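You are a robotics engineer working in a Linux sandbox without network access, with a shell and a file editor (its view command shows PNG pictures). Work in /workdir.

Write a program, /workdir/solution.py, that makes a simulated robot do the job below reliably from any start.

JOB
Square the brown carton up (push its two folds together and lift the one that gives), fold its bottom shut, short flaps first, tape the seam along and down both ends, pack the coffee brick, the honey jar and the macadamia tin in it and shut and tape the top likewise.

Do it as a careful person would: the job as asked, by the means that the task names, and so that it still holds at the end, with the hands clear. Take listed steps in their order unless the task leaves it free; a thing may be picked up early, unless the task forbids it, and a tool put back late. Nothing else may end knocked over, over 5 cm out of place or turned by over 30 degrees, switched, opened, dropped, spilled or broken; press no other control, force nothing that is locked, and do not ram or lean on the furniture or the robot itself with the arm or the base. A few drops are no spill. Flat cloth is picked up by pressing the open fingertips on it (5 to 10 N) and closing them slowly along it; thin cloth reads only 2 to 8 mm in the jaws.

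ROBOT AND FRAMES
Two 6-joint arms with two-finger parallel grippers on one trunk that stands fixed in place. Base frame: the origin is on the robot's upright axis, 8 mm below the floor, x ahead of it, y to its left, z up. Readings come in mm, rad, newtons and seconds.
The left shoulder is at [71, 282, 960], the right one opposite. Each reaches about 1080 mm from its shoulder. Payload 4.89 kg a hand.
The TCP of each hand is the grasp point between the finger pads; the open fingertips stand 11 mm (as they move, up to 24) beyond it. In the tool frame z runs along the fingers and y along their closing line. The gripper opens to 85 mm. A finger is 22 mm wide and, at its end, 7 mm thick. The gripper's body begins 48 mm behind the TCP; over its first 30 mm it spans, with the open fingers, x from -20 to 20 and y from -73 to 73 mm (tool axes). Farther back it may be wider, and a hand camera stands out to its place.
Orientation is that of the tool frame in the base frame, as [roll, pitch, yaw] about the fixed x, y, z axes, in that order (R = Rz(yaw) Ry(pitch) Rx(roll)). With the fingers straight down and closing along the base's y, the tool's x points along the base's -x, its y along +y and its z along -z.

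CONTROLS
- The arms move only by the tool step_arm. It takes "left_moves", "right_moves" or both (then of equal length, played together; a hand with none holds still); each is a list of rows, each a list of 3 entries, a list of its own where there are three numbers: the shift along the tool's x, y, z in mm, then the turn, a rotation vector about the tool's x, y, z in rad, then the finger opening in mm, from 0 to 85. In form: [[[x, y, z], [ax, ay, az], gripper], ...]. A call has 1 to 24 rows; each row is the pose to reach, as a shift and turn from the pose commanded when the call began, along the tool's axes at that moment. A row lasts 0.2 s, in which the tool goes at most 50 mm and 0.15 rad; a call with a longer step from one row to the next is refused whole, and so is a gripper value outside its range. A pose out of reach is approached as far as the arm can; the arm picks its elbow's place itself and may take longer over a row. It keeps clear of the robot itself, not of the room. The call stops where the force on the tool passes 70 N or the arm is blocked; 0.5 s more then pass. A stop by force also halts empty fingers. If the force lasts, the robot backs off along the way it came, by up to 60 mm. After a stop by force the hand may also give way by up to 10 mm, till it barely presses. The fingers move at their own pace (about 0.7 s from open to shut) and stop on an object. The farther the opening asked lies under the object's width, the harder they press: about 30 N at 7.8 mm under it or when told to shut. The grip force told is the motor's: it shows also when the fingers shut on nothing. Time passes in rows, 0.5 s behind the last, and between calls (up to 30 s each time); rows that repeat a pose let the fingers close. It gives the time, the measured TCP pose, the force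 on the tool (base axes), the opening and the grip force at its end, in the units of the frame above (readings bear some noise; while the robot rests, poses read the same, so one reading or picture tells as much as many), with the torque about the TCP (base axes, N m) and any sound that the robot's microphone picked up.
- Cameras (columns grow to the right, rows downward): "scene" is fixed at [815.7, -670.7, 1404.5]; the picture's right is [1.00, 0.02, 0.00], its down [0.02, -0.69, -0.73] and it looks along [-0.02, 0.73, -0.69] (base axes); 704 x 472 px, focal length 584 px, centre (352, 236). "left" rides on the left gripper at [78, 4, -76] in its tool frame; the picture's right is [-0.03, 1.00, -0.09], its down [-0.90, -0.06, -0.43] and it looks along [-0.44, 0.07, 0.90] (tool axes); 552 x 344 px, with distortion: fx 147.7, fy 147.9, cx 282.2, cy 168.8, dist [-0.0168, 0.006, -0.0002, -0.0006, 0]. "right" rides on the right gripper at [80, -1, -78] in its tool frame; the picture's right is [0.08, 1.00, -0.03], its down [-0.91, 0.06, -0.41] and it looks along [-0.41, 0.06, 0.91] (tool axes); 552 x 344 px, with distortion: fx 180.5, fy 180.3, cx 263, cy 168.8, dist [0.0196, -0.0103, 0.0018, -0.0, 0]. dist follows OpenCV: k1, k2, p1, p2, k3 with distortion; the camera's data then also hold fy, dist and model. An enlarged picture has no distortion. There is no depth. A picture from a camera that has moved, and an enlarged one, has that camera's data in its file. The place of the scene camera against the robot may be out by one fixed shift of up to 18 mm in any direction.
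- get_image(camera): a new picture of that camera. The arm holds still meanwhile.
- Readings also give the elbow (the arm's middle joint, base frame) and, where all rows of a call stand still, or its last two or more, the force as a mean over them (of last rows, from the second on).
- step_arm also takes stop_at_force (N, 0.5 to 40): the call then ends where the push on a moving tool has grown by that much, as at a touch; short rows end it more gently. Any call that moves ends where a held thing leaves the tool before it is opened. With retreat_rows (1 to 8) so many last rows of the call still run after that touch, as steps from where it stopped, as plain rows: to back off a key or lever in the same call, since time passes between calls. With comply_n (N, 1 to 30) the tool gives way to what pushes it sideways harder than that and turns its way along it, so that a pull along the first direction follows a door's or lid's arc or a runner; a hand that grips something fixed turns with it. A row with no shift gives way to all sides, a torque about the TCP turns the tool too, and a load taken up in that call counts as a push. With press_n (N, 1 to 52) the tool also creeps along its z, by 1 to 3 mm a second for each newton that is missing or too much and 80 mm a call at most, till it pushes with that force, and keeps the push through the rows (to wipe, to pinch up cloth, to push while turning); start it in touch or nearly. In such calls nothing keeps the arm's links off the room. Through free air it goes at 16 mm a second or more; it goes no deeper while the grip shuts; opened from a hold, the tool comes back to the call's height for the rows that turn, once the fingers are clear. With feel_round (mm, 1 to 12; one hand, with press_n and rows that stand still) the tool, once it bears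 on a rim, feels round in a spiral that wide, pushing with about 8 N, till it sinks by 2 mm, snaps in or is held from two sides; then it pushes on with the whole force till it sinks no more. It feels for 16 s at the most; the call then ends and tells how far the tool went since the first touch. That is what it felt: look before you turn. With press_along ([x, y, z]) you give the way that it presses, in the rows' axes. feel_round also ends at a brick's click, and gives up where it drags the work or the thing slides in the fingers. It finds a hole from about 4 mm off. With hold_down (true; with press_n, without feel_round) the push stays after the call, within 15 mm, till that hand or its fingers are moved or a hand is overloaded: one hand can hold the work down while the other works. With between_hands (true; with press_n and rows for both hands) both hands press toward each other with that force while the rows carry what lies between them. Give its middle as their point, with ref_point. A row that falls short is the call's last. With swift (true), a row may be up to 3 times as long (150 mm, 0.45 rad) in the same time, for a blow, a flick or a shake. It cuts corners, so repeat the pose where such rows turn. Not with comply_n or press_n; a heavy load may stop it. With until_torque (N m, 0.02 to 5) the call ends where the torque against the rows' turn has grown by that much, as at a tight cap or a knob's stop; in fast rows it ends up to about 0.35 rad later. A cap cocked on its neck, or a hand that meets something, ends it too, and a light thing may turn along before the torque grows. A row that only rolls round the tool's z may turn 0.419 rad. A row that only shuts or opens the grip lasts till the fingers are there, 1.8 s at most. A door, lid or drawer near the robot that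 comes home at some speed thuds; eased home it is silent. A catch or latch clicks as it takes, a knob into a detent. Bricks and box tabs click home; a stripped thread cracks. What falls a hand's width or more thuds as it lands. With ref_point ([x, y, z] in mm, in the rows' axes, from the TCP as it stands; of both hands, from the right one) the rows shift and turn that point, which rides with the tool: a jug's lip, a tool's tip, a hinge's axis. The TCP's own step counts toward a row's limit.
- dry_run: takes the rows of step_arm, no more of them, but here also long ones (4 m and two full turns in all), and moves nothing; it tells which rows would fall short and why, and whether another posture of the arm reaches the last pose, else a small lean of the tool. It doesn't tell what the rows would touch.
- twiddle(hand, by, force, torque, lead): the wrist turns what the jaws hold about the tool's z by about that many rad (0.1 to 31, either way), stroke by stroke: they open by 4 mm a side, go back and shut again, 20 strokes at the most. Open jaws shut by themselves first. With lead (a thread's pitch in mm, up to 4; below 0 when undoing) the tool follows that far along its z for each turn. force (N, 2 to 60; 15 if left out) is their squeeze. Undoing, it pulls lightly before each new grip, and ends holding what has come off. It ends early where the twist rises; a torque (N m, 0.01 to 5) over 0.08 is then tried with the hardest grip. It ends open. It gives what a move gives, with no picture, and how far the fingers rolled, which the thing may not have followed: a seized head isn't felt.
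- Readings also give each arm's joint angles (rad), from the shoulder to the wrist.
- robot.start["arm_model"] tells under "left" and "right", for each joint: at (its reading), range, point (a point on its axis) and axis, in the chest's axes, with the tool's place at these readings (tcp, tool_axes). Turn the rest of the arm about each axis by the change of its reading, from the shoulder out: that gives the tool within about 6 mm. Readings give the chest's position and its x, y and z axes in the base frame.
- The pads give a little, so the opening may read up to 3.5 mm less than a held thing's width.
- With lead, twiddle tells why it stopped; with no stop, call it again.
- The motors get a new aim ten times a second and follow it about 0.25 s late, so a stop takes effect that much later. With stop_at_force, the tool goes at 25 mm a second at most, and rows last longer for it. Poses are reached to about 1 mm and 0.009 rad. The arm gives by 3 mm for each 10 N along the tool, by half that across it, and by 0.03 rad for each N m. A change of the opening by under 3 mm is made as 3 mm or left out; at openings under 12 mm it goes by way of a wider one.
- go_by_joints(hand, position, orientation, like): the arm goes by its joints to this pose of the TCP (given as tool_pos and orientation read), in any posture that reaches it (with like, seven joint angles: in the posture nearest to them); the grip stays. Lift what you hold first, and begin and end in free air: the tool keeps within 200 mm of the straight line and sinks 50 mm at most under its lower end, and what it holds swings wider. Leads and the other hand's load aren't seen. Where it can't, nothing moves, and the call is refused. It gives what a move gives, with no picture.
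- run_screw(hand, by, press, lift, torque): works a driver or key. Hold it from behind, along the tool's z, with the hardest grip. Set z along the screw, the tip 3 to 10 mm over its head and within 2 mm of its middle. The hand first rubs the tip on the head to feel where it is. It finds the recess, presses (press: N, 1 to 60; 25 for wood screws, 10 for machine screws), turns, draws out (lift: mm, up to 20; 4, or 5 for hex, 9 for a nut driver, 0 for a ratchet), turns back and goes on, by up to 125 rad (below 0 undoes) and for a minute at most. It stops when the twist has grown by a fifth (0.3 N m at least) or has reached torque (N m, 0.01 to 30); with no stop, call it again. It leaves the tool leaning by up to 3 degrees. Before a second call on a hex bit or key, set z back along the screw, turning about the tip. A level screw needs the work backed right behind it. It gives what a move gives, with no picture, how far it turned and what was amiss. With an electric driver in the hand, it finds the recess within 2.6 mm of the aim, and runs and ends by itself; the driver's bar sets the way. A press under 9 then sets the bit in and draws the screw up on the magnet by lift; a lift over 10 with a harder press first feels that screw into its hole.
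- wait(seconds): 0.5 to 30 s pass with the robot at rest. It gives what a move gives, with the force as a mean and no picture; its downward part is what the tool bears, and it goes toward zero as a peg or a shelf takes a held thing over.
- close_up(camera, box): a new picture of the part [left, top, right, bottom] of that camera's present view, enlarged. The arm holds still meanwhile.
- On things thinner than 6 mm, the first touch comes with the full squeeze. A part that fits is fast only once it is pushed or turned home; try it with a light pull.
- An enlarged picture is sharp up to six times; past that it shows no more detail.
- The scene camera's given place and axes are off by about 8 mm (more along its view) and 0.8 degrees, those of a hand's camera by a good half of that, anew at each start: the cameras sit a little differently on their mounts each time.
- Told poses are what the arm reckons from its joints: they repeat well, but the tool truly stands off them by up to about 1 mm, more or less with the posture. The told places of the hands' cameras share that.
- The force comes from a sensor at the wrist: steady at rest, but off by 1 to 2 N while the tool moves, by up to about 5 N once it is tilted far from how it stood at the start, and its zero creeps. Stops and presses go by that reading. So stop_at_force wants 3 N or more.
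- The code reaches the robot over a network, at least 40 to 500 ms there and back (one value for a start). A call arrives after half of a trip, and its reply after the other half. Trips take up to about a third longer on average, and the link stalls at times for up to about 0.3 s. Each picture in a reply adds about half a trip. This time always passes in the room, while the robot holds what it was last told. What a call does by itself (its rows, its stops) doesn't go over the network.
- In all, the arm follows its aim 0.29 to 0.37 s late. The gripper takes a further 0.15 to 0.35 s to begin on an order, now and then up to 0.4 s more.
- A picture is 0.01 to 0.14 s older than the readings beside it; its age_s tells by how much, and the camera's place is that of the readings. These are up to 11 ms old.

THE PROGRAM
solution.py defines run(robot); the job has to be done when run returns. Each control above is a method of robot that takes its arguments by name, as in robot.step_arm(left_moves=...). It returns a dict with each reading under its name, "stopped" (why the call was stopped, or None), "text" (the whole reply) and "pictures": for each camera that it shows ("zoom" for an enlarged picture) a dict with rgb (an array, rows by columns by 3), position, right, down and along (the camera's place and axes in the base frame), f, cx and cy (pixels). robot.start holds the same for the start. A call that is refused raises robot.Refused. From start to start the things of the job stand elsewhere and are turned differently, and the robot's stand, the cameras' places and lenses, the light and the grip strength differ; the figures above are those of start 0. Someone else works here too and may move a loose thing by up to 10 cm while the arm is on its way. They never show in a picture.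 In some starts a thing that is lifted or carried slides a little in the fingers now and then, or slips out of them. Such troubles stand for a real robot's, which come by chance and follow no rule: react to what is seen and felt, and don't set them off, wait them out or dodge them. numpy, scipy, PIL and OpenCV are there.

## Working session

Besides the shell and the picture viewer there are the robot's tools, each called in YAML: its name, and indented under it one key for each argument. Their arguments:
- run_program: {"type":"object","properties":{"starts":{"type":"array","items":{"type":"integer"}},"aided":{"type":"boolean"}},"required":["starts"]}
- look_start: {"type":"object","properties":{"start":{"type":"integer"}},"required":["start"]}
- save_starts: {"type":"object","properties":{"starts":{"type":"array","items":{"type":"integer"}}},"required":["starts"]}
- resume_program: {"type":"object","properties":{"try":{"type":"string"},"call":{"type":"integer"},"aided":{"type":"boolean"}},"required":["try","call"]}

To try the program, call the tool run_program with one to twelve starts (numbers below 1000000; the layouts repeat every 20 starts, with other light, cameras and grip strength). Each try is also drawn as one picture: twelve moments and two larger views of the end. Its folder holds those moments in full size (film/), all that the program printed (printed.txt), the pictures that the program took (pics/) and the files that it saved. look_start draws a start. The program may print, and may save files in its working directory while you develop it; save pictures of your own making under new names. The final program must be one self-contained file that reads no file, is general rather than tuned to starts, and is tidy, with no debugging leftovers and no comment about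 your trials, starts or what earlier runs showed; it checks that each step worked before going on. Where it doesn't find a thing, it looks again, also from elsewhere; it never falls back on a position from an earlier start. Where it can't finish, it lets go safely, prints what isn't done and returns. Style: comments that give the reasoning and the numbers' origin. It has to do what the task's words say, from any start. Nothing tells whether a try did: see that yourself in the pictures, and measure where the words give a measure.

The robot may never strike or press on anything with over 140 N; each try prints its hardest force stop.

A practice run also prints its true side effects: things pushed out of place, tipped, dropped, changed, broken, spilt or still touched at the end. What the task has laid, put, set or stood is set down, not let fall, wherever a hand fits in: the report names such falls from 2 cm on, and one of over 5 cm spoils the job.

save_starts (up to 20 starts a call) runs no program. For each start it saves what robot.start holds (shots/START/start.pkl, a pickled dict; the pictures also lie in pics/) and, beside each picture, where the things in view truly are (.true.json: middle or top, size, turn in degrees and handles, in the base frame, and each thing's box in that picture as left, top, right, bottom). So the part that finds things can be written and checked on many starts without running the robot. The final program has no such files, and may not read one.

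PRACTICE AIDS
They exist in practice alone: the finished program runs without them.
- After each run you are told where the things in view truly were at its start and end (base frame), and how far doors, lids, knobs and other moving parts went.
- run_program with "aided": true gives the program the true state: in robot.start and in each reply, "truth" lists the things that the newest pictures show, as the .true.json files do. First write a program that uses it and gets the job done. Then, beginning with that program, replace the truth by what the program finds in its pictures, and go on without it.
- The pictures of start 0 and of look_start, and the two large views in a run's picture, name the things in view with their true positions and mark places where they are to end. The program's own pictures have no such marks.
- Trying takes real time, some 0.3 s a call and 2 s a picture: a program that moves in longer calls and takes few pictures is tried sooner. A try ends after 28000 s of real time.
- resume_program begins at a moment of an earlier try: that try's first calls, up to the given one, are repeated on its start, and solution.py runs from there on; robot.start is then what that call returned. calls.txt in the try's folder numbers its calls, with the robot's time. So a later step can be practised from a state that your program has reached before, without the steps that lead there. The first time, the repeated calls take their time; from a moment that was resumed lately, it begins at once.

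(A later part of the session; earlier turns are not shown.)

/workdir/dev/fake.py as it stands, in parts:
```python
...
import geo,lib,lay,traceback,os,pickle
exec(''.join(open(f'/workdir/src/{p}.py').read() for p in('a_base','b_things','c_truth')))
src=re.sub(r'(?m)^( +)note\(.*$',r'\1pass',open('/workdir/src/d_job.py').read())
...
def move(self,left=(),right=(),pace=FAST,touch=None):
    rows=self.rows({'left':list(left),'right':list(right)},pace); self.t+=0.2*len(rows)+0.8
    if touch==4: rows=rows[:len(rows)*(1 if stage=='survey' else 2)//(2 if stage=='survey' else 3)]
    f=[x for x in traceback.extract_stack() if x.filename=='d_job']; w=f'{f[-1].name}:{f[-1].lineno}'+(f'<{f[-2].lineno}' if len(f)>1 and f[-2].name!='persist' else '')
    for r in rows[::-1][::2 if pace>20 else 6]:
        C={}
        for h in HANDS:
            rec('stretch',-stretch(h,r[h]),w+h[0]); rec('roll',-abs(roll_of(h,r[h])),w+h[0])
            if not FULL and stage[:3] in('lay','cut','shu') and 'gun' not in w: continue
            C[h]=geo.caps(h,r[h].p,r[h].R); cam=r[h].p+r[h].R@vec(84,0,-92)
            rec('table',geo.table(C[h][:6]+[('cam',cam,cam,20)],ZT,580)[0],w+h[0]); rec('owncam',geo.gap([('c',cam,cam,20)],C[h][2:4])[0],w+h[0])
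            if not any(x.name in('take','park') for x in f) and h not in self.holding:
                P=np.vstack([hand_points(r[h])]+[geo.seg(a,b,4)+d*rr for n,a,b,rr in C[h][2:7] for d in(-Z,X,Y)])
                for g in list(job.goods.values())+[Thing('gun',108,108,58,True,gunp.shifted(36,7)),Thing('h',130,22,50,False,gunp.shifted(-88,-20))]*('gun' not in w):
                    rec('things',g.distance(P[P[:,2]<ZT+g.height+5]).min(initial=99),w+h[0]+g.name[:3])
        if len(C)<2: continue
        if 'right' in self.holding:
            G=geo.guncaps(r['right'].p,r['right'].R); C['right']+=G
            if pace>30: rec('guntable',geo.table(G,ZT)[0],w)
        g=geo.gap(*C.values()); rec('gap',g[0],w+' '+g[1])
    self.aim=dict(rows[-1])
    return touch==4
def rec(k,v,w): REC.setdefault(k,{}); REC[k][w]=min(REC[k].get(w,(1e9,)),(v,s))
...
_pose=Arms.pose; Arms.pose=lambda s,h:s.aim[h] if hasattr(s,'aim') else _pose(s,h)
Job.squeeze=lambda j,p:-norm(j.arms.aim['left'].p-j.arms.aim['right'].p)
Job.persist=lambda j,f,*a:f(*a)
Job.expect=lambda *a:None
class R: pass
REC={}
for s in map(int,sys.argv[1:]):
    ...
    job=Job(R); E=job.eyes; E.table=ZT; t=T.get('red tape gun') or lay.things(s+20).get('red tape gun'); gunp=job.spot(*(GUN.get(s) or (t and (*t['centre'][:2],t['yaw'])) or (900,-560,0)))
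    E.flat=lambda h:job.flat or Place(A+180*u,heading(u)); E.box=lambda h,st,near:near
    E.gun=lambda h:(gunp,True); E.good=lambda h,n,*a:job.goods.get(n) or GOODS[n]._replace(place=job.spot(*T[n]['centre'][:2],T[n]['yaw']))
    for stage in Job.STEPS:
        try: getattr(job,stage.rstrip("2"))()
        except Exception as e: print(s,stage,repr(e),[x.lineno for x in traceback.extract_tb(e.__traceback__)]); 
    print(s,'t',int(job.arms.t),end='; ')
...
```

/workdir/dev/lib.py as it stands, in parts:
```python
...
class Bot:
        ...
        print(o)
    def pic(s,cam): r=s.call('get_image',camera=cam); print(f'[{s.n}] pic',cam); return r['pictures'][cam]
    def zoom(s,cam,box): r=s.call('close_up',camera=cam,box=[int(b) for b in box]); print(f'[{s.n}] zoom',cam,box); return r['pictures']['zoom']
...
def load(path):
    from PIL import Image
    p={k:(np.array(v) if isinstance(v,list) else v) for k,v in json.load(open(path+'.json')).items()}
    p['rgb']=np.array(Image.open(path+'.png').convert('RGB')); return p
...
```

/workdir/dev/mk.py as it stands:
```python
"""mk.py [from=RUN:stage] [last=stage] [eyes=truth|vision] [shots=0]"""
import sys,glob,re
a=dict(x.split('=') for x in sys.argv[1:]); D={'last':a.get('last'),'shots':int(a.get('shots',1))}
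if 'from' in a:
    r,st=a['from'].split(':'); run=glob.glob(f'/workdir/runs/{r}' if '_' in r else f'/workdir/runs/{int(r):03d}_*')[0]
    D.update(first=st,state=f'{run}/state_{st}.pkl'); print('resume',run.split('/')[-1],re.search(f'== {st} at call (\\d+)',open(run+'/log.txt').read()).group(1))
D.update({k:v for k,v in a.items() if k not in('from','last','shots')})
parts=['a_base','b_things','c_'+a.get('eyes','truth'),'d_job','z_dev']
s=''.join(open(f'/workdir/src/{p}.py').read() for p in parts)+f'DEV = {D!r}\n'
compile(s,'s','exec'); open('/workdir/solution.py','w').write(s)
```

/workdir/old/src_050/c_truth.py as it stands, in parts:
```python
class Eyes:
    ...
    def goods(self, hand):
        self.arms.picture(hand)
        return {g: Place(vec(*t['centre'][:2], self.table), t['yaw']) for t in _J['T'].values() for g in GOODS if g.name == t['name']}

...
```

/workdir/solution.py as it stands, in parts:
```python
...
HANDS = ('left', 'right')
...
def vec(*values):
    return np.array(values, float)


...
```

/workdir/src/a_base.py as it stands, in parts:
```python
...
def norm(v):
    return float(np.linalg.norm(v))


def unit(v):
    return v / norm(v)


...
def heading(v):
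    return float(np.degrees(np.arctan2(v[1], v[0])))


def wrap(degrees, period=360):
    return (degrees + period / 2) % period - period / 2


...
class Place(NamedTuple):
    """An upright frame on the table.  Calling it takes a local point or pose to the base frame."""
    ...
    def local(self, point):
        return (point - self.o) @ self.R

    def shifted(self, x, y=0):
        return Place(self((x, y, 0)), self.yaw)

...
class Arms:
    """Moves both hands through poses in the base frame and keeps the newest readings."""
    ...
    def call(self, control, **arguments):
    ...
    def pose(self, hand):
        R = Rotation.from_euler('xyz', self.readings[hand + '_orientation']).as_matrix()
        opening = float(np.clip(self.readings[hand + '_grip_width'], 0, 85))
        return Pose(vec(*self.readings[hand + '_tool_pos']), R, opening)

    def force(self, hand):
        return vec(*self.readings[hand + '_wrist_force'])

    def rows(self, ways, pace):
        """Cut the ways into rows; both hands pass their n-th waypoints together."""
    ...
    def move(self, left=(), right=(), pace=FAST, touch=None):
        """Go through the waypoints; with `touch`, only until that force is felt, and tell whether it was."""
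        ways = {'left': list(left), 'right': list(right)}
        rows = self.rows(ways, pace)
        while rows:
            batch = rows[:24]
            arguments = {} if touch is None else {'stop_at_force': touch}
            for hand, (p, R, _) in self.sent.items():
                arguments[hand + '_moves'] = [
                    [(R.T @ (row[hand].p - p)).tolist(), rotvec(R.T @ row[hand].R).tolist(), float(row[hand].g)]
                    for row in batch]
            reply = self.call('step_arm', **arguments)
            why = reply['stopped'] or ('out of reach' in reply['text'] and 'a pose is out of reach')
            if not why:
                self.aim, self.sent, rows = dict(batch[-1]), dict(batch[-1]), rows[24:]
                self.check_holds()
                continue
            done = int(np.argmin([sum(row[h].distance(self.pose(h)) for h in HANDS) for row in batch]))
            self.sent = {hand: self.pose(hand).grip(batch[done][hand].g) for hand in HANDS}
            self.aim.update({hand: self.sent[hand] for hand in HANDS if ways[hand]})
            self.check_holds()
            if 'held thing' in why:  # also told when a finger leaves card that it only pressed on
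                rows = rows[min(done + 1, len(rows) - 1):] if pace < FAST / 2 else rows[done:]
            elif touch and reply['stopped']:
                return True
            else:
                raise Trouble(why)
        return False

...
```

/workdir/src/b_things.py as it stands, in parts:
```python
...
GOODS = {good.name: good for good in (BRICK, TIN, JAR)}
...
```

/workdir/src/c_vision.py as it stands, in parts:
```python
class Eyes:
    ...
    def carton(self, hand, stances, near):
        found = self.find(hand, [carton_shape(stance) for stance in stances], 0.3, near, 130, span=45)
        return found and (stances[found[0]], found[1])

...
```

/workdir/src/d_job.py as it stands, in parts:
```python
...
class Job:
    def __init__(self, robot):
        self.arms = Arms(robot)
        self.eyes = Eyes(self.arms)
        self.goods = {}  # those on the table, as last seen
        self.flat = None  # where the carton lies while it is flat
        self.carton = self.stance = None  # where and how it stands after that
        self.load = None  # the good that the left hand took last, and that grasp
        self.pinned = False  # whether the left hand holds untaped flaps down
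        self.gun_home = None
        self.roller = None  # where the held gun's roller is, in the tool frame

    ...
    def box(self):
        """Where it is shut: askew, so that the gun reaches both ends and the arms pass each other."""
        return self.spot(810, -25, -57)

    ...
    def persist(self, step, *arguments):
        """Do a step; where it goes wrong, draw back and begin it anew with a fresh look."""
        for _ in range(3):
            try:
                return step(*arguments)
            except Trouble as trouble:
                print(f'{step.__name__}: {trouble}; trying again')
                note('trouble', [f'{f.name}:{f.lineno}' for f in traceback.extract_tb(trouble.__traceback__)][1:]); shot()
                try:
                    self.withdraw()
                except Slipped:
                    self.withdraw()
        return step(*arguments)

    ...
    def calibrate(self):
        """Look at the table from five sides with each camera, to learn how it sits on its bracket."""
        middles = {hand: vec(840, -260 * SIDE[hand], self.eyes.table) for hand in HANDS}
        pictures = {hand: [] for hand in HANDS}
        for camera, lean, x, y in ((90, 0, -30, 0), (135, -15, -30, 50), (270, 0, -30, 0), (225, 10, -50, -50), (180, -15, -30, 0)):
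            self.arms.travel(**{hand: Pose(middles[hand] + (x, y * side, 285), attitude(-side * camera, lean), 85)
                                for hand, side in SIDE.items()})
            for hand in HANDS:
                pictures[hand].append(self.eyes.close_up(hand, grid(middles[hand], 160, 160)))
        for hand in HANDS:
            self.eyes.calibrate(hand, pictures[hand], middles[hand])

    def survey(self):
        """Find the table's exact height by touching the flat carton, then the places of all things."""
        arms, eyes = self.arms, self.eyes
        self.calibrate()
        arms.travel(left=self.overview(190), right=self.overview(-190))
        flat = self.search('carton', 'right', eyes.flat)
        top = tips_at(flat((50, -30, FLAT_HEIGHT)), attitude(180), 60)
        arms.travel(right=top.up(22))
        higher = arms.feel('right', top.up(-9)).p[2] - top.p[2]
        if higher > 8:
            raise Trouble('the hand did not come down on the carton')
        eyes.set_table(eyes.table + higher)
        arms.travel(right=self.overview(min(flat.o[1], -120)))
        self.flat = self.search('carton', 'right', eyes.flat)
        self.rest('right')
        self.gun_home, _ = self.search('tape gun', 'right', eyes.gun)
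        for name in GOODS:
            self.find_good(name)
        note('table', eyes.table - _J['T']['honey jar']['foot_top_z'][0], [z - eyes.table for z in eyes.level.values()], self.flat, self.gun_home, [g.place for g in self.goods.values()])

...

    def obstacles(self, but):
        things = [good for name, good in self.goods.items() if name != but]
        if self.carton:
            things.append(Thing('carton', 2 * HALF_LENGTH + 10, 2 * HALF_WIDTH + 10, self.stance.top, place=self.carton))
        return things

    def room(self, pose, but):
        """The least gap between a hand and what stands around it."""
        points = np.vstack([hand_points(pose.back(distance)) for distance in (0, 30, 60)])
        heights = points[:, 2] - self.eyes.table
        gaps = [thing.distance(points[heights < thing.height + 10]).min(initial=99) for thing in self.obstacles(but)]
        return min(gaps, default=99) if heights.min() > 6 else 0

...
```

```bash
cd /workdir && sed -n 401,740p src/d_job.py; cat dev/last.sh dev/pics.py dev/vt.py
```

```text
            self.let_go(goal, height + 1, low + 90)
        raise Trouble('the carton does not turn')

    def slide_to(self, goal):
        """Slide the standing carton until it is seen at that place."""
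        height = self.stance.middle + 15
        for tolerance in (3.5, 4, 5, 6):
            self.find_carton(self.carton, self.stance)
            if norm(self.carton.o - goal.o) < tolerance and abs(self.carton.yaw - goal.yaw) < 2.5:
                return
            self.clasp(height, 85)
            self.by_the_ends(*[(self.carton.towards(goal, part), height + 1, 85, TIGHT) for part in steps(0, 1, 0.15)], pace=SLOW)
            self.carton = goal
            self.let_go(goal, height, 85)
            note('slid')
        raise Trouble('the carton does not stay where it is put')

    def stand_up(self):
        self.persist(self.quarter_turn, TUBE, OPEN_ON_FLAPS)

    def turn_over(self):
        self.persist(self.quarter_turn, SHUT_ON_FLAPS, ON_SIDE)
        self.persist(self.quarter_turn, ON_SIDE, OPEN_ON_BOTTOM)

    # ------------------------------------------------------------------------------ packing

    def pack(self):
        self.arms.move(left=[self.carton(beside_ends('left', 250, 80, FREE + 40))])
        for name in GOODS:
            self.load = None
            self.persist(self.pack_good, name)
            del self.goods[name]
        self.rest('left')

    def lies_inside(self, name):
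        self.fly(self.carton(Pose(vec(25, 0, 290), attitude(180, 12), 85)))
        good = self.eyes.good('left', name, self.carton._replace(o=self.carton.o + 2 * BOARD * Z))
        return good and (np.abs(self.carton.local(good.place.o)[:2]) < (HALF_LENGTH, HALF_WIDTH)).all()

    def pack_good(self, name):
        """Set a good in its place: the brick slantwise across the middle, the tin and the jar at the ends."""
        arms = self.arms
        self.rest('left')
        self.find_carton(self.carton, self.stance)
        if norm(self.carton.o - self.stand.o) > 20:
            self.slide_to(self.stand)
        arms.travel(left=self.overview(190), right=self.stand(Pose(vec(270, -20, 400), attitude(0, 22), 85)))
        if self.load:  # it was in the hand before, and may have slipped into the carton
            if self.lies_inside(name):
                return
            self.fly(self.overview(190))
        lean, offset = style = (4, 15) if name == BRICK.name else (20, 0)
        if not self.best_grasp(self.find_good(name), style):
            self.put_aside(name)
        self.take(name, style)
        held = self.load[1]
        floor = held.p[2] - self.eyes.table + 2 * BOARD
        way = [self.carton(Pose(vec(x, y, floor + lift), attitude(camera, lean), held.g)) for x, y, lift, camera in WAYS_IN[name]]
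        seen = self.eyes.carton('right', [self.stance], self.carton)
        if not seen or norm(seen[1].o - self.carton.o) > 10:
            raise Trouble('the carton has moved')
        self.fly(way[0])
        arms.ease(left=way[1:])
        down = arms.feel('left', way[-1].up(-32))
        arms.move(left=[down.up(1)], pace=SLOW)
        arms.release('left', held.g + 21)
        arms.move(left=[pose.grip(held.g + 21) for pose in way[::-1]], pace=STEADY)
        if not self.lies_inside(name):
            raise Trouble(f'the {name} is not in the carton')
        note('packed', down.p[2] - way[-1].p[2] + 20, self.carton.local(vec(*_J['T'][name]['centre'])))

    # -------------------------------------------------------------------------------- flaps

    def fold_flaps(self):
        """Fold the upper flaps in, short ones first; the left hand ends holding the long ones down.

        Folded card springs half way back, so one hand always keeps what has been gained.
        """
        arms, box, crease = self.arms, self.box, self.crease
        low = crease - BOARD  # the short flaps hinge one board lower

        def pusher(angle, gap=0):
            # Leaning 40 degrees, the fingertips lie flat on the flap at 50; else one of their edges leads.
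            outward = rot(Y, angle) @ -X
            point = on_flap(X, low, angle, 54) + (gap + FINGER * abs(sin(angle - 50))) * outward
            return box(tips_at(point, attitude(180, 40), 70))

        def holder(angle, gap=0):
            # One finger folds the right flap; wide open, the other then comes down on the left one.
            point = on_flap(-X, low, angle, 60) + vec(gap - 42.5 - 3 * sin(angle), -26, 0)
            return box(tips_at(point, attitude(-90, -2), 85))

        def pinch(angle, opening=0):
            # By the flap's end, so that the gripper's body stays beside the carton.
            hinge = vec(-93, HALF_WIDTH, crease)
            return box(Pose(hinge + 48 * Z, attitude(180, 58), opening).turned(rot(X, angle), hinge))

        def poke(angle, gap=0, x=-22, opening=85):
            outward = rot(X, -angle) @ -Y
            point = on_flap(Y, crease, angle, 54) + (gap + FINGER * abs(sin(angle - 65))) * outward + x * X
            return box(tips_at(point, attitude(-90, 25), opening))

        def straddle(angle, gap=0):
            point = on_flap(-Y, crease, angle, 56) + vec(-72, gap - 18 - 3 * sin(angle), 0)
            return box(tips_at(point, attitude(180, 45), 36, 1))

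        self.slide_to(box)
        arms.travel(left=pusher(0, 25), right=holder(0, 15).up(45))
        arms.ease(left=[pusher(0, 12)], right=[holder(0, 12)])
        zero = self.squeeze(box)
        arms.move(left=[pusher(a) for a in steps(-5, 45, 5)], right=[holder(a) for a in steps(-5, 45, 5)], pace=SLOW)
        if self.squeeze(box) - zero < 2.5:
            raise Trouble('the short flaps are not between the hands')
        arms.move(left=[pusher(a) for a in steps(45, 92, 6)], pace=SLOW)
        arms.move(right=[holder(a) for a in steps(45, 95, 6)], pace=SLOW)
        arms.move(left=[pusher(92).back(40), pusher(92).back(90).up(30)], pace=STEADY)

        arms.move(left=[pinch(0, 30).back(70)])
        arms.move(left=[pinch(0, 30)], pace=SLOW)
        if arms.set_grip('left', 0) < 1.5:
            raise Trouble('the far flap is not in the fingers')
        arms.move(left=[pinch(a) for a in steps(0, 59, 4)], pace=SLOW)

        arms.move(right=[holder(95).up(20), holder(95).up(100)], pace=STEADY)
        arms.move(right=[poke(0, 25).up(40), poke(0, 12)])
        arms.move(right=[poke(a) for a in steps(-5, 45, 6)], pace=SLOW)
        arms.move(right=[poke(a) for a in steps(45, 88, 6)], pace=SLOW)
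        # The right finger stays put while the left one comes over and makes room for the other hand.
        arms.move(right=[poke(88, 0, 20.5 - g / 2, g) for g in steps(85, 25, 10)], pace=SLOW)
        arms.move(right=[poke(90, -7, 8, 25)], pace=SLOW)

        arms.move(left=[pinch(a) for a in steps(59, 32, 6)], pace=STEADY)
        arms.set_grip('left', 24)
        arms.move(left=[pinch(32, 24).back(60), straddle(25, 14).up(45), straddle(25, 14)], pace=STEADY)
        arms.move(left=[straddle(a) for a in steps(20, 90, 6)] + [straddle(90).up(-13)], pace=SLOW)
        arms.move(right=[arms.aim['right'].up(60)], pace=STEADY)
        self.pinned, self.stance = True, SHUT_ON_FLAPS if self.stance == OPEN_ON_FLAPS else SHUT_ON_BOTTOM
        self.rips = Counter()
        note('held', arms.pose('left').p[2] - straddle(90).p[2])

    # --------------------------------------------------------------------------------- tape

    def gun_grasp(self, place):
        """The grasp on the lying gun, turned a little where the last joint would meet its end stop."""
        grasp = place(Pose(GUN_GRIP, GUN_HOLD, 55))
        for turn in sorted(range(-15, 16), key=abs):
            pose = grasp.turned(rot(Z, turn), grasp.p)
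            if reachable('right', pose, pose.back(100)) and roll_of('right', pose) * roll_of('right', pose.back(100)) > 0:
                return pose
        return None

    def find_gun(self):
        self.rest('right')
        return self.search('tape gun', 'right', self.eyes.gun)

    def right_gun(self, place, upturned):
        """Lay a gun that has fallen badly back in its place, on its plate.

        Lifted by its tail, it swivels in the pads and hangs; then it can be laid down to either side.
        """
        arms = self.arms
        tail = GUN_TAIL * (MIRROR if upturned else 1)
        goal = self.spot(880, -520, -35)
        for lean, camera in product((0, 20, -20, 40, -40), (180, 0)):
            grasp = place(Pose(tail, attitude(camera, lean), 60))
            if reachable('right', grasp, grasp.back(90)) and self.room(grasp) > 5:
                break
        else:
            raise Trouble('the tape gun is out of reach')
        arms.travel(right=within_reach('right', grasp.back(90).up(150)))
        arms.move(right=[grasp.back(70)])
        arms.ease(right=[grasp])
        arms.grasp('right', GUN_HANDLE, GUN_HANDLE)
        hang = 310  # the roller is 285 mm from the pads
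        arms.move(right=[within_reach('right', place(Pose(tail + (x, 0, z), attitude(camera), 0))) for x, z in ((10, 100), (90, hang - 29))], pace=STEADY)
        note('hangs'); shot()
        camera = (camera + 180 * upturned) % 360
        lean = 65 if camera else -65

        def laying(x, height, part):
            return within_reach('right', goal(Pose(GUN_TAIL + (x, 0, height - GUN_TAIL[2]), attitude(camera, part * lean), 0)))

        arms.travel(right=laying(90, hang, 0))
        arms.move(right=[laying(150, hang, 1)], pace=STEADY); shot()
        arms.move(right=[laying(150, 245, 1), laying(70, 190, 0.6), laying(25, 110, 0.2), laying(5, 50, 0)], pace=SLOW); shot()
        arms.feel('right', laying(0, 18, 0))
        arms.release('right', 60)
        arms.move(right=[arms.aim['right'].up(100)])

    def take_gun(self):
        arms = self.arms
        place, upturned = self.find_gun()
        grasp = self.gun_grasp(place)
        if upturned or not grasp or abs(wrap(place.yaw)) > 75 or self.room(grasp) < 20:
            self.right_gun(place, upturned)
            place, upturned = self.find_gun()
        for _ in range(4):
            grasp = self.gun_grasp(place)
            if upturned or not grasp:
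                raise Trouble('the tape gun lies badly')
            arms.travel(right=within_reach('right', grasp.back(100).up(130)))
            arms.travel(right=grasp.back(80))
            seen = self.eyes.gun('right', place)
            if not seen:
                raise Trouble('the tape gun is not where it was')
            before, (place, upturned) = place, seen
            if norm(place.o - before.o) < 12 and abs(wrap(place.yaw - before.yaw)) < 3:
                break
            note('MOVED gun', before, place)
        grasp = grasp.moved(place(GUN_GRIP) - grasp.p)
        arms.move(right=[grasp.back(60)], pace=STEADY)
        arms.ease(right=[grasp])
        arms.grasp('right', GUN_HANDLE, GUN_HANDLE)
        held = arms.aim['right']
        arms.move(right=[held.up(50), held.back(100).up(170)], pace=STEADY)
        self.find_roller()

    def find_roller(self):
        """See how the gun sits in the fingers now."""
        slip = self.eyes.gun_slip()
        if slip is None or np.abs(slip).max() > 2.5: note('slip', slip)
        if slip is None or norm(slip[:3]) > 20 or abs(slip[3]) > 8:
            raise Trouble('the tape gun has shifted in the fingers')
        self.roller = (slip[:3] + rot(Y, slip[3]) @ (GUN_ROLLER - GUN_GRIP)) @ GUN_HOLD

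    def return_gun(self):
        arms = self.arms
        grasp = self.gun_grasp(self.gun_home).grip(0)
        arms.travel(right=grasp.back(100).up(170))
        arms.move(right=[grasp.up(50)])
        arms.move(right=[grasp.up(25)], pace=SLOW)
        arms.feel('right', grasp.up(-15))
        arms.release('right', 55)
        arms.move(right=[arms.aim['right'].back(70), arms.aim['right'].back(100).up(130)], pace=STEADY)
        self.rest('right')

    def gun_at(self, x, height, tilt, skew=0):
        """The right hand with the roller there on the seam, to roll leftwards, the handle `tilt` ahead of upright."""
        R = rot(Z, skew) @ rot(Y, -tilt) @ np.column_stack([-Z, X, -Y]) @ GUN_HOLD
        return self.box(Pose(vec(x, 0, height) - R @ self.roller, R, 0))

    def roll(self, part, rips, way, newtons, *points):
        """Press the roller on at the first (x, height, tilt) and roll it through the others.

        Tape that sticks is heard to rip off the roll; where too little is, the part is rolled again.
        """
        arms = self.arms
        way = self.box.R @ way
        for harder in (0, 1.5):
            arms.move(right=[self.gun_at(*points[0]).moved(-14 * way)], pace=STEADY)
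            self.find_roller()
            poses = [self.gun_at(*point) for point in points]
            arms.move(right=[poses[0].moved(-8 * way)] * 3, pace=SLOW)
            zero, depth = {'right': arms.force('right')}, -2
            log = []
            for pose in poses:
                arms.heard.clear()
                arms.move(right=[pose.moved(depth * way)] * 3, pace=6)
                arms.press(['right'], way, newtons + harder, zero, 25, stiffness=2)
                depth = (arms.aim['right'].p - pose.p) @ way
                self.rips[part] += arms.heard.count('rip')
                log.append(f"{depth:.0f}/{self.rips[part]}")
            print('   roll', *log)
            if self.rips[part] >= rips:
                return
            arms.move(right=[poses[-1].moved(-14 * way)], pace=SLOW)
        raise Trouble(f'the tape does not stick to the {part}')

    def lay_tape(self):
        arms, box, crease, gun_at = self.arms, self.box, self.crease, self.gun_at
        top, end = crease + BOARD / 2 + ROLLER_RADIUS, HALF_LENGTH + BOARD / 2 + ROLLER_RADIUS
        if not self.pinned:  # a first go was broken off, but its tape holds the flaps by now
            self.slide_to(box)
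            hold = box(tips_at((-72, 0, crease + BOARD / 2), attitude(180, 45), 36, 1))
            self.fly(hold.up(30))
            arms.move(left=[hold.up(-13)], pace=SLOW)
            self.pinned = True
        self.take_gun()
        arms.travel(right=gun_at(200, 150, -35))
        arms.move(right=[gun_at(end + 25, crease - 50, -48)])
        self.roll('first end', 2, -X, 5.6, *[(end, crease - down, -48) for down in (50, 35, 20, 6)])
        arms.move(right=[gun_at(end + 8, crease, -45), gun_at(end, top + 10, -15)], pace=STEADY)
        self.roll('first half', 3, -Z, 8, *[(x, top, 0) for x in (103, 70, 35, 0)])
        hold = arms.aim['left'].grip(arms.aim['left'].g + 10)
        self.pinned = False
        arms.move(left=[hold.up(30), hold.up(60).back(60), box(Pose(vec(-330, 230, crease + 220), attitude(-135, 12), 60))])
        self.roll('second half', 3, -Z, 7, (0, top, 0), (-35, top, 5), (-70, top, 12), (-95, top, 20))
        arms.move(right=[gun_at(-104, top + 8, 25), gun_at(-end, top + 6, 50, 10), gun_at(-end - 14, crease, 68, 14)], pace=STEADY)
        hold = box(tips_at((-25, -25, crease + BOARD / 2), attitude(-115, 12), 60, 1))
        arms.move(left=[hold.up(200).moved(box.R @ vec(-60, 60, 0)), hold.up(150), hold.up(40)])
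        arms.move(left=[hold.up(-10)], pace=SLOW)
        self.roll('last end', 2, X, 6.5, *[(-end + 3, crease - down, 68, 14) for down in (6, 20, 34, 46)])
        arms.move(right=[gun_at(-end - 3, crease - 46, 68, 14)], pace=SLOW)
        arms.move(left=[hold.grip(70).up(130)], pace=STEADY)

    def cut_tape(self):
        arms, box, crease, gun_at = self.arms, self.box, self.crease, self.gun_at
        top, end = crease + BOARD / 2 + ROLLER_RADIUS, HALF_LENGTH + BOARD / 2 + ROLLER_RADIUS
        hold = box(tips_at((-65, 55, crease + BOARD / 2), attitude(138, 63), 30, 1))
        arms.travel(left=hold.up(70).back(30))
        arms.move(left=[hold.up(8)], pace=STEADY)
        arms.press(['left'], -Z, 18, {'left': arms.force('left')}, 25)
        arms.heard.clear()
        arms.move(right=[gun_at(-end - 4, crease - 48, tilt, 14) for tilt in steps(68, 32, 6)], pace=STEADY)
        for gap in range(1, -15, -3):
            if 'snap' not in arms.heard:
                arms.move(right=[gun_at(-end - gap, crease - 48, 32, 14)] * 2, pace=SLOW)
        arms.move(right=[gun_at(-end - 20, crease - 45, 32, 14)], pace=SLOW)
        hold = hold.grip(40)
        arms.move(left=[hold.up(30), hold.up(60).back(70), box(Pose(vec(-330, 230, crease + 220), attitude(170, 20), 60))], pace=STEADY)
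        arms.move(right=[gun_at(-end - 20, top + 40, 20), gun_at(140, top + 40, -20), gun_at(200, 150, -35)])
        if 'snap' not in arms.heard:
            raise Trouble('the tape is not cut')
        self.rips['cut'] = 1
        self.return_gun()

    def tape(self):
        if not self.rips['cut']:
            self.lay_tape()
            self.cut_tape()
        place, upturned = self.find_gun()
        if upturned or norm(place.o - self.gun_home.o) > 35 or abs(wrap(place.yaw - self.gun_home.yaw)) > 25:
            self.take_gun()
            self.return_gun()
        self.rest('left')
        self.find_carton(self.box, self.stance)
        if not self.eyes.taped('right', self.stance, self.carton):
            self.rips['cut'] = 0
            raise Trouble('the seam is not covered')

    STEPS = ('survey!', 'clear_table', 'square!', 'stand_up', 'fold_flaps!', 'tape!', 'turn_over', 'pack', 'fold_flaps2!', 'tape2!')
cd /workdir; r=$(ls -d runs/* | tail -1); echo $r; cat $r/log.txt | cut -c1-${1:-170}; tail -1 $r/calls.txt
import pickle,glob,numpy as np,cv2
def pics(pat='*',by=None,stage=None):
    for f in sorted(glob.glob(f'/workdir/runs/{pat}/pic*.pkl')):
        if int(f.split('/')[-2][:3])<52: continue
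        d=pickle.load(open(f,'rb')); d['f']=f; d['id']=f.split('/')[-2].replace('_start','s')+':'+f[-8:-4].lstrip('0')
        if (by is None or by in d['by']) and (stage is None or d['stage'].startswith(stage)): yield d
def sheet(ims,cols,w=None,out='/workdir/view/a.png',labels=None):
    if w: ims=[cv2.resize(i,(w,i.shape[0]*w//i.shape[1]),interpolation=cv2.INTER_AREA) for i in ims]
    ims=[np.dstack([i]*3) if i.ndim==2 else i for i in ims]
    h=max(i.shape[0] for i in ims); w=max(i.shape[1] for i in ims); W=np.zeros((h*-(-len(ims)//cols),w*cols,3),np.uint8)
    for k,i in enumerate(ims):
        y,x=k//cols*h,k%cols*w; W[y:y+i.shape[0],x:x+i.shape[1]]=i
        if labels: cv2.putText(W,labels[k],(x+2,y+11),0,0.4,(255,255,0))
    cv2.imwrite(out,W[...,::-1]); print(W.shape)
"offline test of the matchers on old wide pictures"
import sys,time; sys.path.insert(0,'/workdir/dev')
from pics import *
import lay,warnings
exec(''.join(open(f'/workdir/src/{p}.py').read() for p in('a_base','b_things','c_view','c_truth')))
C=pickle.load(open('state/corr.pkl','rb')); WOOD={}
for s in (0,1,2,3,11):
    o=pickle.load(open(f'runs/054_start{s}/cal.pkl','rb'))
    for h in HANDS: WOOD[s,h]=np.nanmedian([hues(View(d['pic']).colours(grid(vec(860,-SIDE[h]*230,739),160,8))) for d in o[h]],axis=(0,1,2))
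def pin(p):
    K=np.array([[p['f'],0,p['cx']-.5],[0,p['fy'],p['cy']-.5],[0,0,1]]); K2=K.copy(); K2[1,1]=p['f']
    return dict(p,rgb=cv2.undistort(p['rgb'],K,p['dist'],None,K2))
def cases(kind):
    for d in pics('05[23]*',by=kind):
        s=int(d['id'][4:].split(':')[0]); zt=lay.things(s)['honey jar']['foot_top_z'][0]; v=View(pin(d['pic']),C[s,d['cam']]); w=WOOD[s,d['cam']]
        L={t['name'].replace('brown carton ',''):t for t in d['truth']}; P=lambda t:Place(vec(*t['centre'][:2],zt),t['yaw'])
        mid=v.onto(zt,v.p+v.rays(vec(276,110)))
        if kind=='good':
            for n in GOODS:
                if n in L and L[n]['foot_top_z'][0]<zt+3 and 30<v.pixels(vec(*L[n]['centre']))[1]<200 and np.abs(P(L[n]).o-mid).max()<280: yield d['id']+n[0],v,w,good_shape(GOODS[n]),P(L[n]),Place(mid,0),300,GOODS[n]
        if kind=='flat' and 'left wall' in L and 'back wall' in L:
            a,b=vec(*L['left wall']['centre']),vec(*L['back wall']['centre']); yield d['id'],v,w,FLAT_SHAPE,Place(vec(*a[:2],zt),heading(b-a)).shifted(105),Place(mid,-100),300,None
        if kind=='gun' and 'red tape gun' in d['T']: yield d['id'],v,w,GUN_SHAPE,P(d['T']['red tape gun']),Place(mid,0),300,None
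        if kind=='box' and s!=2 and 'find_carton' in d['by']:
            h=L.get('left wall',L.get('right wall'))['centre'][2]-zt; o,yaw=true_box(d['truth'],vec(805,-45,zt+h)); e='bottom' if h>60 else 'top'; shut=d['T'][f'back {e} flap']['now']>60
            st=(OPEN_ON_FLAPS,SHUT_ON_FLAPS)[shut] if h>100 else (TUBE,ON_SIDE)[shut] if h>60 else (OPEN_ON_BOTTOM,SHUT_ON_BOTTOM)[shut]
            t=Place(vec(*o[:2],zt),-75+wrap(yaw+75,180)); yield d['id']+f' {st.top}{st.far}',v,w,carton_shape(st),t,t.shifted(20,-30),130,st
def draw(v,shape,pl,size=190):
    step=shape.radius*2.9/size; g=grid(pl.o+shape.height*Z,step*size/2,step); im=np.clip(np.nan_to_num(np.exp(v.colours(g))-8),0,255).astype(np.uint8)
    f=lambda q:((v.onto(pl.o[2]+shape.height,pl(q))-g[0,0])[:,:2]/step).astype(np.float32); o=im.copy()
    for l in [cv2.convexHull(f(q))[:,0] for q in shape.solids]+[f(q) for q in shape.rims]: cv2.polylines(o,[np.rint(l*16).astype(np.int32)],True,(0,255,255),1,cv2.LINE_AA,4)
    return cv2.addWeighted(im,.65,o,.35,0)
if __name__=='__main__':
  ims=[];lab=[]
  for kind in sys.argv[1:]:
    rows={}; seen=set()
    for id,v,w,shape,t,near,reach,x in cases(kind):
        key=(id[:5],tuple(v.p.round(-1)),tuple(t.o.round()),shape.height)
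        if key in seen: continue
        seen.add(key); t0=time.time(); span={'flat':60,'box':40}.get(kind,shape.period/2); step=3 if kind=='good' else 4
        pk=match(v,w,shape,near,reach,steps(-span,span,130*step/shape.radius),step)
        F=[settle(v,w,shape,p) for _,p in pk]; ok=[norm(p.o-t.o)<15 for _,p in F]; i=ok.index(True) if any(ok) else -1
        sc,p=F[max(i,0)]; e=t.local(p.o); ey=wrap(p.yaw-t.yaw,shape.period) if shape.period else 0
        alt=max([f[0] for f,k in zip(F,ok) if not k]+[0]); oth=0
        if kind=='good' and x.round: oth=max(settle(v,w,good_shape(x.fallen()),p._replace(yaw=y))[0] for y in range(0,180,20))
        rows.setdefault(kind+(id[-1] if kind=='good' else id.split()[-1] if kind=='box' else ''),[]).append((i,pk[max(i,0)][0],sc,alt,oth,e[0],e[1],ey,time.time()-t0))
        if i!=0 or norm(e)>4 or oth>sc: print(id,i,np.round([sc,alt,oth],2),e[:2].round(1),round(ey,1)); ims.append(draw(v,shape,F[0][1])); lab.append(id)
    for k,r in rows.items():
        r=np.array(r); print(k,len(r),' '.join(f'{n} {np.min(c):.2g}/{np.median(c):.2g}/{np.max(c):.2g}' for n,c in zip('coarse score alt oth ex ey eyaw t'.split(),r[r[:,0]>=0].T[1:]) if len(c)))
  if ims: sheet(ims[:24],8,labels=lab)
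```

```bash
cd /workdir && python3 - <<'E'
import re
p='src/d_job.py'; s=open(p).read()
s=s.replace("def obstacles(self, but):","def obstacles(self, but):").replace("def room(self, pose, but):","def room(self, pose, but=None):")
s=s.replace("""        self.gun_home = None
""","""        self.rips = Counter()  # how often the tape was heard on each part of the seam
        self.gun_home = None
""")
s=s.replace("""note('table', eyes.table - _J['T']['honey jar']['foot_top_z'][0], [""","""note('table', eyes.table, eyes.table - dev_table(), [""")
s=s.replace("""self.carton.local(vec(*_J['T'][name]['centre'])))""","""self.carton.local(vec(*_J['T'].get(name, {'centre': (0, 0, 0)})['centre'])))""")
open(p,'w').write(s)
E
cat > src/z_dev.py <<'E'


# ---- development tail
import sys, pickle, os, traceback, time
np.set_printoptions(precision=1, suppress=True, linewidth=200)
_J = {}
DEV_FITS = []
_call = Arms.call
def _counted(self, control, **k):
    r = _call(self, control, **k); _J['n'] += 1
    for t in r.get('truth') or []:
        n = t['name'].replace('brown carton ', ''); _J['T'][n] = _J['L'][n] = t
    if control in ('get_image', 'close_up'):
        E = _J['job'].eyes
        pickle.dump(dict(pic=list(r['pictures'].values())[0], cam=k['camera'], truth=r.get('truth'), T=dict(_J['T']), L=dict(_J['L']), pose={h: tuple(self.pose(h)) for h in HANDS}, stage=_J['stage'],
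                         corr=E.correction.get(k['camera']), wood=E.wood.get(k['camera']), table=E.table, args=_J.get('args'), look=_J.get('look'),
                         by=[f.name for f in traceback.extract_stack()[-9:-1]]), open(f"pic{_J['n']:04d}.pkl", 'wb'))
    ex = [l for l in r['text'].split('\n') if l.startswith('heard') and set(re.findall(r'\w+', l)) - {'heard', 'rip'}]
    if 'out of reach' in r['text']: print([l for l in r['text'].split('\n') if 'reach' in l])
    if ex or (r['stopped'] and 'stop_at_force' not in k): print(f"  [{_J['n']}]", (r['stopped'] or '')[:100], ex or '')
    return r
Arms.call = _counted
def true_box(T, guess):
    for name, half, turn in (('back wall', 77, 0), ('right wall', 107, 90), ('left wall', 107, 90)):
        if name in T:
            t = T[name]; c = vec(*t['centre']); d = unit(c - t['pivot']); a = unit(vec(*t['axis'])); n = np.cross(a, d)
            return c + half * n * np.sign((guess - c) @ n), heading(d) + turn if abs(a[2]) > 0.5 else heading(a) + 90
def dev_table():
    return min([_J['T'][n]['foot_top_z'][0] for n in GOODS if n in _J['T']], default=0)
def true_place(kind, a, L, table, got=None):
    P = lambda t: t and Place(vec(*t['centre'][:2], table), t['yaw'])
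    if kind == 'flat' and 'left wall' in L and 'back wall' in L:
        p, q = vec(*L['left wall']['centre']), vec(*L['back wall']['centre']); return Place(vec(*p[:2], table), heading(q - p)).shifted(105)
    if kind == 'good': return P(L.get(a[0]))
    if kind == 'gun': return P(L.get('red tape gun'))
    if kind == 'carton':
        b = true_box(L, (got or a[1]).o + a[0][0].middle * Z)
        return b and Place(vec(*b[0][:2], table), a[1].yaw + wrap(b[1] - a[1].yaw, 180))
def _shadow(kind):
    real = getattr(Eyes, kind)
    def look(self, hand, *a):
        DEV_FITS.clear(); _J.update(L={}, args=_pack(a), look=_J['n']); t0 = time.process_time()
        r = real(self, hand, *a); L = _J['L']
        got = r and {'flat': lambda: r, 'good': lambda: r.place, 'gun': lambda: r[0], 'carton': lambda: r[1]}[kind]()
        t = true_place(kind, a, L, self.table, got); what = {'good': lambda: a[0].split()[1], 'carton': lambda: 'box%d' % a[0][0].top}.get(kind, lambda: kind)()
        e = None
        if got and t: e = [*t.local(got.o)[:2], 0 if what in ('jar', 'tin') else wrap(got.yaw - t.yaw, 180)]
        sc = [[round(float(s), 2) for s, _ in f] for f in DEV_FITS]
        tilt = L.get(a[0] if kind == 'good' else 'red tape gun', {}).get('tilt', 0) if kind in ('good', 'gun') else 0
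        odd = r and (kind == 'good' and r.round != GOODS[a[0]].round or kind == 'gun' and r[1] or kind == 'carton' and r[0] != a[0][0])
        _J['seen'].append(dict(n=_J['n'], what=what, by=traceback.extract_stack()[-2].name, e=e, sc=sc, found=bool(r), true=bool(t), odd=bool(odd), tilt=tilt, cpu=time.process_time() - t0))
        pickle.dump(_J['seen'], open('seen.pkl', 'wb'))
        if not r or odd or len(sc) > 1 or (e and (norm(e[:2]) > 6 or abs(e[2]) > 3)):
            print(f"  see[{_J['n']}]", what, 'ODD' * bool(odd), _fmt(got), 'true', _fmt(t), tilt or '', sc)
        return r
    setattr(Eyes, kind, look)
for _k in ('flat', 'good', 'gun', 'carton'): _shadow(_k)
def _fmt(x):
    if isinstance(x, Place): return f"({x.o[0]:.0f},{x.o[1]:.0f},{x.yaw:.0f})"
    if isinstance(x, Pose): return f"P{x.p.round()}"
    if isinstance(x, (float, np.floating)): return f"{x:.1f}"
    if isinstance(x, dict): return ' '.join(_fmt(v) for v in x.values())
    if isinstance(x, (list, tuple, type({}.values()))): return ' '.join(map(_fmt, x))
    return str(x)
def note(*a):
    T = _J['T']; j = _J['job']; o = {k: t['now'] for k, t in T.items() if 'now' in t}; s = ''
    live = {t['name'].replace('brown carton ', '') for t in j.arms.readings.get('truth') or []}
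    if 'brown carton' in live or 'back wall' in live:
        c = T.get('brown carton'); w = [o[k] for k in ('left wall', 'right wall') if k in live] + [180 - o[k] for k in ('back wall',) if k in live]
        s = f"th{w[0] if w else 0:.0f} " + ' '.join(e[0] + ':' + ','.join(f"{o[n]:.0f}" if (n := f'{q} {e} flap') in live else '?' for q in ('left', 'right', 'front', 'back')) for e in ('bottom', 'top'))
    F = ' '.join(h[0].upper() + ','.join(f"{v:.0f}" for v in j.arms.force(h) @ j.box.R) for h in HANDS if norm(j.arms.force(h)) > 5)
    print(_J['n'], _fmt(a), '|', s, F)
def shot(cam='scene'):
    if DEV.get('shots', 1): _J['job'].arms.call('get_image', camera=cam)
def _pack(x):
    if isinstance(x, View): return ('#View', [x.picture])
    if isinstance(x, Counter): return x
    if isinstance(x, tuple) and hasattr(x, '_fields'): return ('#' + type(x).__name__, [_pack(v) for v in x])
    if isinstance(x, tuple): return tuple(_pack(v) for v in x)
    if isinstance(x, dict): return {_pack(k): _pack(v) for k, v in x.items()}
    if isinstance(x, list): return [_pack(v) for v in x]
    return x
def _unpack(x):
    if isinstance(x, Counter): return x
    if isinstance(x, tuple) and len(x) == 2 and isinstance(x[0], str) and x[0][0] == '#':
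        return globals()[x[0][1:]](*[_unpack(v) for v in x[1]])
    if isinstance(x, tuple): return tuple(_unpack(v) for v in x)
    if isinstance(x, dict): return {_unpack(k): _unpack(v) for k, v in x.items()}
    if isinstance(x, list): return [_unpack(v) for v in x]
    return x
def run(robot):
    sys.stdout = open('log.txt', 'w', buffering=1)
    _J.update(n=0, T={}, L={}, stage='', seen=[]); job = _J['job'] = Job(robot); raw = {n.rstrip('!'): n for n in Job.STEPS}; names = list(raw)
    first = DEV.get('first') or names[0]
    if DEV.get('state'):
        S = _unpack(pickle.load(open(DEV['state'], 'rb'))); _J['n'] = S['n']; _J['T'] = S['T']
        job.__dict__.update(S['job']); job.eyes.__dict__.update(S['eyes']); job.arms.aim = S['aim']; job.arms.sent = S['sent']
    todo = DEV['steps'].split(',') if DEV.get('steps') else names[names.index(first):names.index(DEV.get('last') or names[-1]) + 1]
    for name in todo + [None]:
        nxt = name or ((names + ['end'])[names.index(_J['stage']) + 1] if _J['stage'] in names else 'end')
        pickle.dump(_pack(dict(n=_J['n'], T=_J['T'], job={k: v for k, v in job.__dict__.items() if k not in ('arms', 'eyes')}, eyes={k: v for k, v in job.eyes.__dict__.items() if k != 'arms'},
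                               aim=job.arms.aim, sent=job.arms.sent)), open(f'state_{nxt}.pkl', 'wb'))
        print(f"== {nxt} at call {_J['n']} t={job.arms.readings['time_s']}")
        if not name: break
        _J['stage'] = name
        try:
            step = getattr(job, name.rstrip('2'))
            job.persist(step) if raw.get(name, '').endswith('!') else step()
        except Exception as e:
            print('FAIL', repr(e)[:300], [f'{f.name}:{f.lineno}' for f in traceback.extract_tb(e.__traceback__)][1:]); job.arms.call('get_image', camera='scene'); note('fail'); break
E
python3 - <<'E'
p='/workdir/dev/mk.py'; s=open(p).read()
s=s.replace("parts=['a_base','b_things','c_'+a.get('eyes','truth'),'d_job','z_dev']","parts=['a_base','b_things','c_view','c_vision','d_job','z_dev']+([a['extra']] if 'extra' in a else [])")
open(p,'w').write(s)
p='/workdir/dev/fake.py'; s=open(p).read()
s=s.replace("('a_base','b_things','c_truth')","('a_base','b_things','c_view','c_vision')")
s=s.replace("E.box=lambda h,st,near:near","E.carton=lambda h,st,near:(st[0],near); E.close_up=E.calibrate=E.set_table=lambda *a:None; E.gun_slip=lambda:np.zeros(4); E.taped=lambda *a:True")
s=s.replace("E.gun=lambda h:(gunp,True); E.good=lambda h,n,*a:job.goods.get(n)","E.gun=lambda h,*a:(gunp,False); E.good=lambda h,n,*a:a and GOODS[n]._replace(place=a[0]) or job.goods.get(n)")
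s=s.replace("""    for stage in Job.STEPS:
""","""    for stage in Job.STEPS:
        stage=stage.rstrip('!')
""").replace("stage[:3] in('lay','cut','shu')","stage[:3] in('tap','fol')")
open(p,'w').write(s)
E
python3 dev/mk.py last=survey && time python3 dev/fake.py 0 1
```

```text
0 square Trouble('the folds are not between the hands') [49, 338]
0 stand_up AttributeError("'NoneType' object has no attribute 'top'") [49, 420, 38, 389, 84, 84]
0 fold_flaps AttributeError("'NoneType' object has no attribute 'middle'") [49, 480, 56]
0 tape AttributeError("'NoneType' object has no attribute 'middle'") [49, 720, 671, 56]
0 turn_over AttributeError("'NoneType' object has no attribute 'top'") [49, 423, 38, 389, 84, 84]
0 pack TypeError("'NoneType' object is not callable") [49, 429]
0 fold_flaps2 AttributeError("'NoneType' object has no attribute 'middle'") [49, 480, 56]
0 tape2 AttributeError("'NoneType' object has no attribute 'middle'") [49, 720, 671, 56]
0 t 97; 1 square Trouble('the folds are not between the hands') [49, 338]
1 stand_up AttributeError("'NoneType' object has no attribute 'top'") [49, 420, 38, 389, 84, 84]
1 fold_flaps AttributeError("'NoneType' object has no attribute 'middle'") [49, 480, 56]
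1 tape AttributeError("'NoneType' object has no attribute 'middle'") [49, 720, 671, 56]
1 turn_over AttributeError("'NoneType' object has no attribute 'top'") [49, 423, 38, 389, 84, 84]
1 pack TypeError("'NoneType' object is not callable") [49, 429]
1 fold_flaps2 AttributeError("'NoneType' object has no attribute 'middle'") [49, 480, 56]
1 tape2 AttributeError("'NoneType' object has no attribute 'middle'") [49, 720, 671, 56]
1 t 96; 
stretch 0.974 calibrate:140<150l L0 | 0.974 calibrate:140<150r L0 | 0.966 fetch_carton:196<310l L1 | 0.959 park:296<302l L1 | 0.958 fetch_carton:197<310l L1 | 0.955 fly:276<292l L1 | 0.95 park:293<302l L1
roll 92 calibrate:140<150l L0 | 92 calibrate:140<150r L0 | 90.3 square:325r L1 | 90.3 square:326r L1 | 90.3 square:328r L1
table 87.7 square:328l L0 | 87.7 square:328r L0 | 89.7 square:335l L0 | 89.7 square:335r L0 | 103 take:263<301l L0
owncam 82.2 calibrate:140<150l L0 | 82.2 calibrate:140<150r L0 | 88.8 fetch_carton:196<310l L0 | 88.8 fetch_carton:186<310l L1 | 88.9 fetch_carton:186<310r L1
things 23 square:328rh L0 | 23 square:335rh L0 | 31.4 square:326rh L0 | 48.1 square:326lmac L0 | 48.1 square:328lmac L0
gap 150 fetch_carton:196<310 grip-grip L0 | 150 fetch_carton:197<310 grip-grip L1 | 150 fetch_carton:200<310 grip-grip L1 | 150 fetch_carton:201<310 grip-grip L0 | 172 fetch_carton:186<310 grip-grip L0
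real	0m2.135s
user	0m2.150s
sys	0m0.074s
```

```bash
cd /workdir && python3 - <<'E'
p='/workdir/dev/fake.py'; s=open(p).read()
s=s.replace("Job.squeeze=lambda j,p:-norm(","Job.squeeze=lambda j,p:500-norm(").replace("    self.aim=dict(rows[-1])\n","    self.aim=dict(rows[-1]); self.heard+=['rip','snap']\n")
s=s.replace("Job.expect=lambda *a:None","Job.expect=lambda *a:None\n_p=print\nprint=lambda *a,**k:None if a and a[0]=='   roll' else _p(*a,**k)")
open(p,'w').write(s)
E
time python3 dev/fake.py 0 1; time python3 dev/fake.py $(seq 2 19)
```

```text
0 t 779; 1 t 780; 
stretch 0.99 fly:276<437l L0 | 0.979 find_carton:90<409r L1 | 0.979 fold_flaps:509r L0 | 0.979 find_carton:90<389r L0 | 0.978 find_carton:87<409r L0 | 0.978 find_carton:90<727r L0 | 0.978 by_the_ends:363<395l L0
roll 160 take_gun:613<679r L1 | 160 take_gun:616<679r L1 | 160 return_gun:631<716r L1 | 160 return_gun:632<716r L1 | 160 return_gun:633<716r L1
table 16.2 by_the_ends:363<375l L1 | 16.4 clasp:373<392l L1 | 17.4 by_the_ends:363<375r L0 | 17.9 clasp:373<392r L0 | 28.8 square:349l L0
owncam 17.4 lay_tape:689<720r L0 | 17.4 lay_tape:691<720r L0 | 17.4 lay_tape:692<720r L0 | 17.9 roll:651<693r L0 | 18.9 roll:654<693r L0
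things 1.76 square:344rh L0 | 1.76 square:348rh L0 | 1.76 square:349rh L0 | 1.89 square:341lmac L0 | 21 square:344lmac L0
gap 12.9 fold_flaps:516 grip-grip L0 | 19.2 cut_tape:705<721 grip-roll L0 | 21 cut_tape:709<721 grip-roll L0 | 27.8 cut_tape:711<721 grip-roll L0 | 33.6 lay_tape:692<720 fore-roll L0
guntable 28.9 lay_tape:681<720 L0 | 40.2 cut_tape:701<721 L0 | 47 return_gun:631<716 L0 | 75.6 lay_tape:680<720 L0 | 75.6 return_gun:630<716 L0
2 t 785; 3 t 812; 4 t 780; 5 t 799; 6 t 806; 7 t 808; 8 t 798; 9 t 815; 10 t 803; 11 t 803; 12 t 797; 13 t 807; 14 t 803; 15 t 754; 16 t 805; 17 t 802; 18 t 782; 19 t 806; 
stretch 0.989 fly:276<437l L8 | 0.985 take:266<301l L11 | 0.985 take:263<301l L11 | 0.981 fly:276<249l L6 | 0.981 fetch_carton:196<310l L6 | 0.98 find_carton:90<409r L11 | 0.98 find_carton:90<389r L3
roll 172 take_gun:613<679r L5 | 172 take_gun:616<679r L5 | 172 return_gun:631<716r L5 | 172 return_gun:632<716r L5 | 172 return_gun:633<716r L5
table 16.2 by_the_ends:363<375l L3 | 16.4 clasp:373<392l L3 | 17.1 by_the_ends:363<375r L2 | 17.6 clasp:373<392r L2 | 28.8 square:349l L2
owncam 41.8 by_the_ends:363<375l L2 | 41.8 by_the_ends:363<395l L2 | 44.9 clasp:373<392l L2 | 47.1 fly:276<303l L3 | 57.1 park:296<302l L3
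things -16.3 square:341lmac L2 | 5.95 square:341lhon L8 | 6.56 by_the_ends:363<380lhon L10 | 10.5 square:344rgun L2 | 10.5 square:348rgun L2
gap 99.5 square:351 grip-grip L2 | 106 square:353 grip-grip L2 | 141 fetch_carton:196<310 w2-w2 L18 | 141 fetch_carton:197<310 w2-w2 L18 | 144 square:348 w3-elbow L8
guntable 47 return_gun:631<716 L2 | 74.7 return_gun:630<716 L16
real	0m7.455s
user	0m7.599s
sys	0m0.048s

real	0m46.185s
user	0m46.277s
sys	0m0.080s
```

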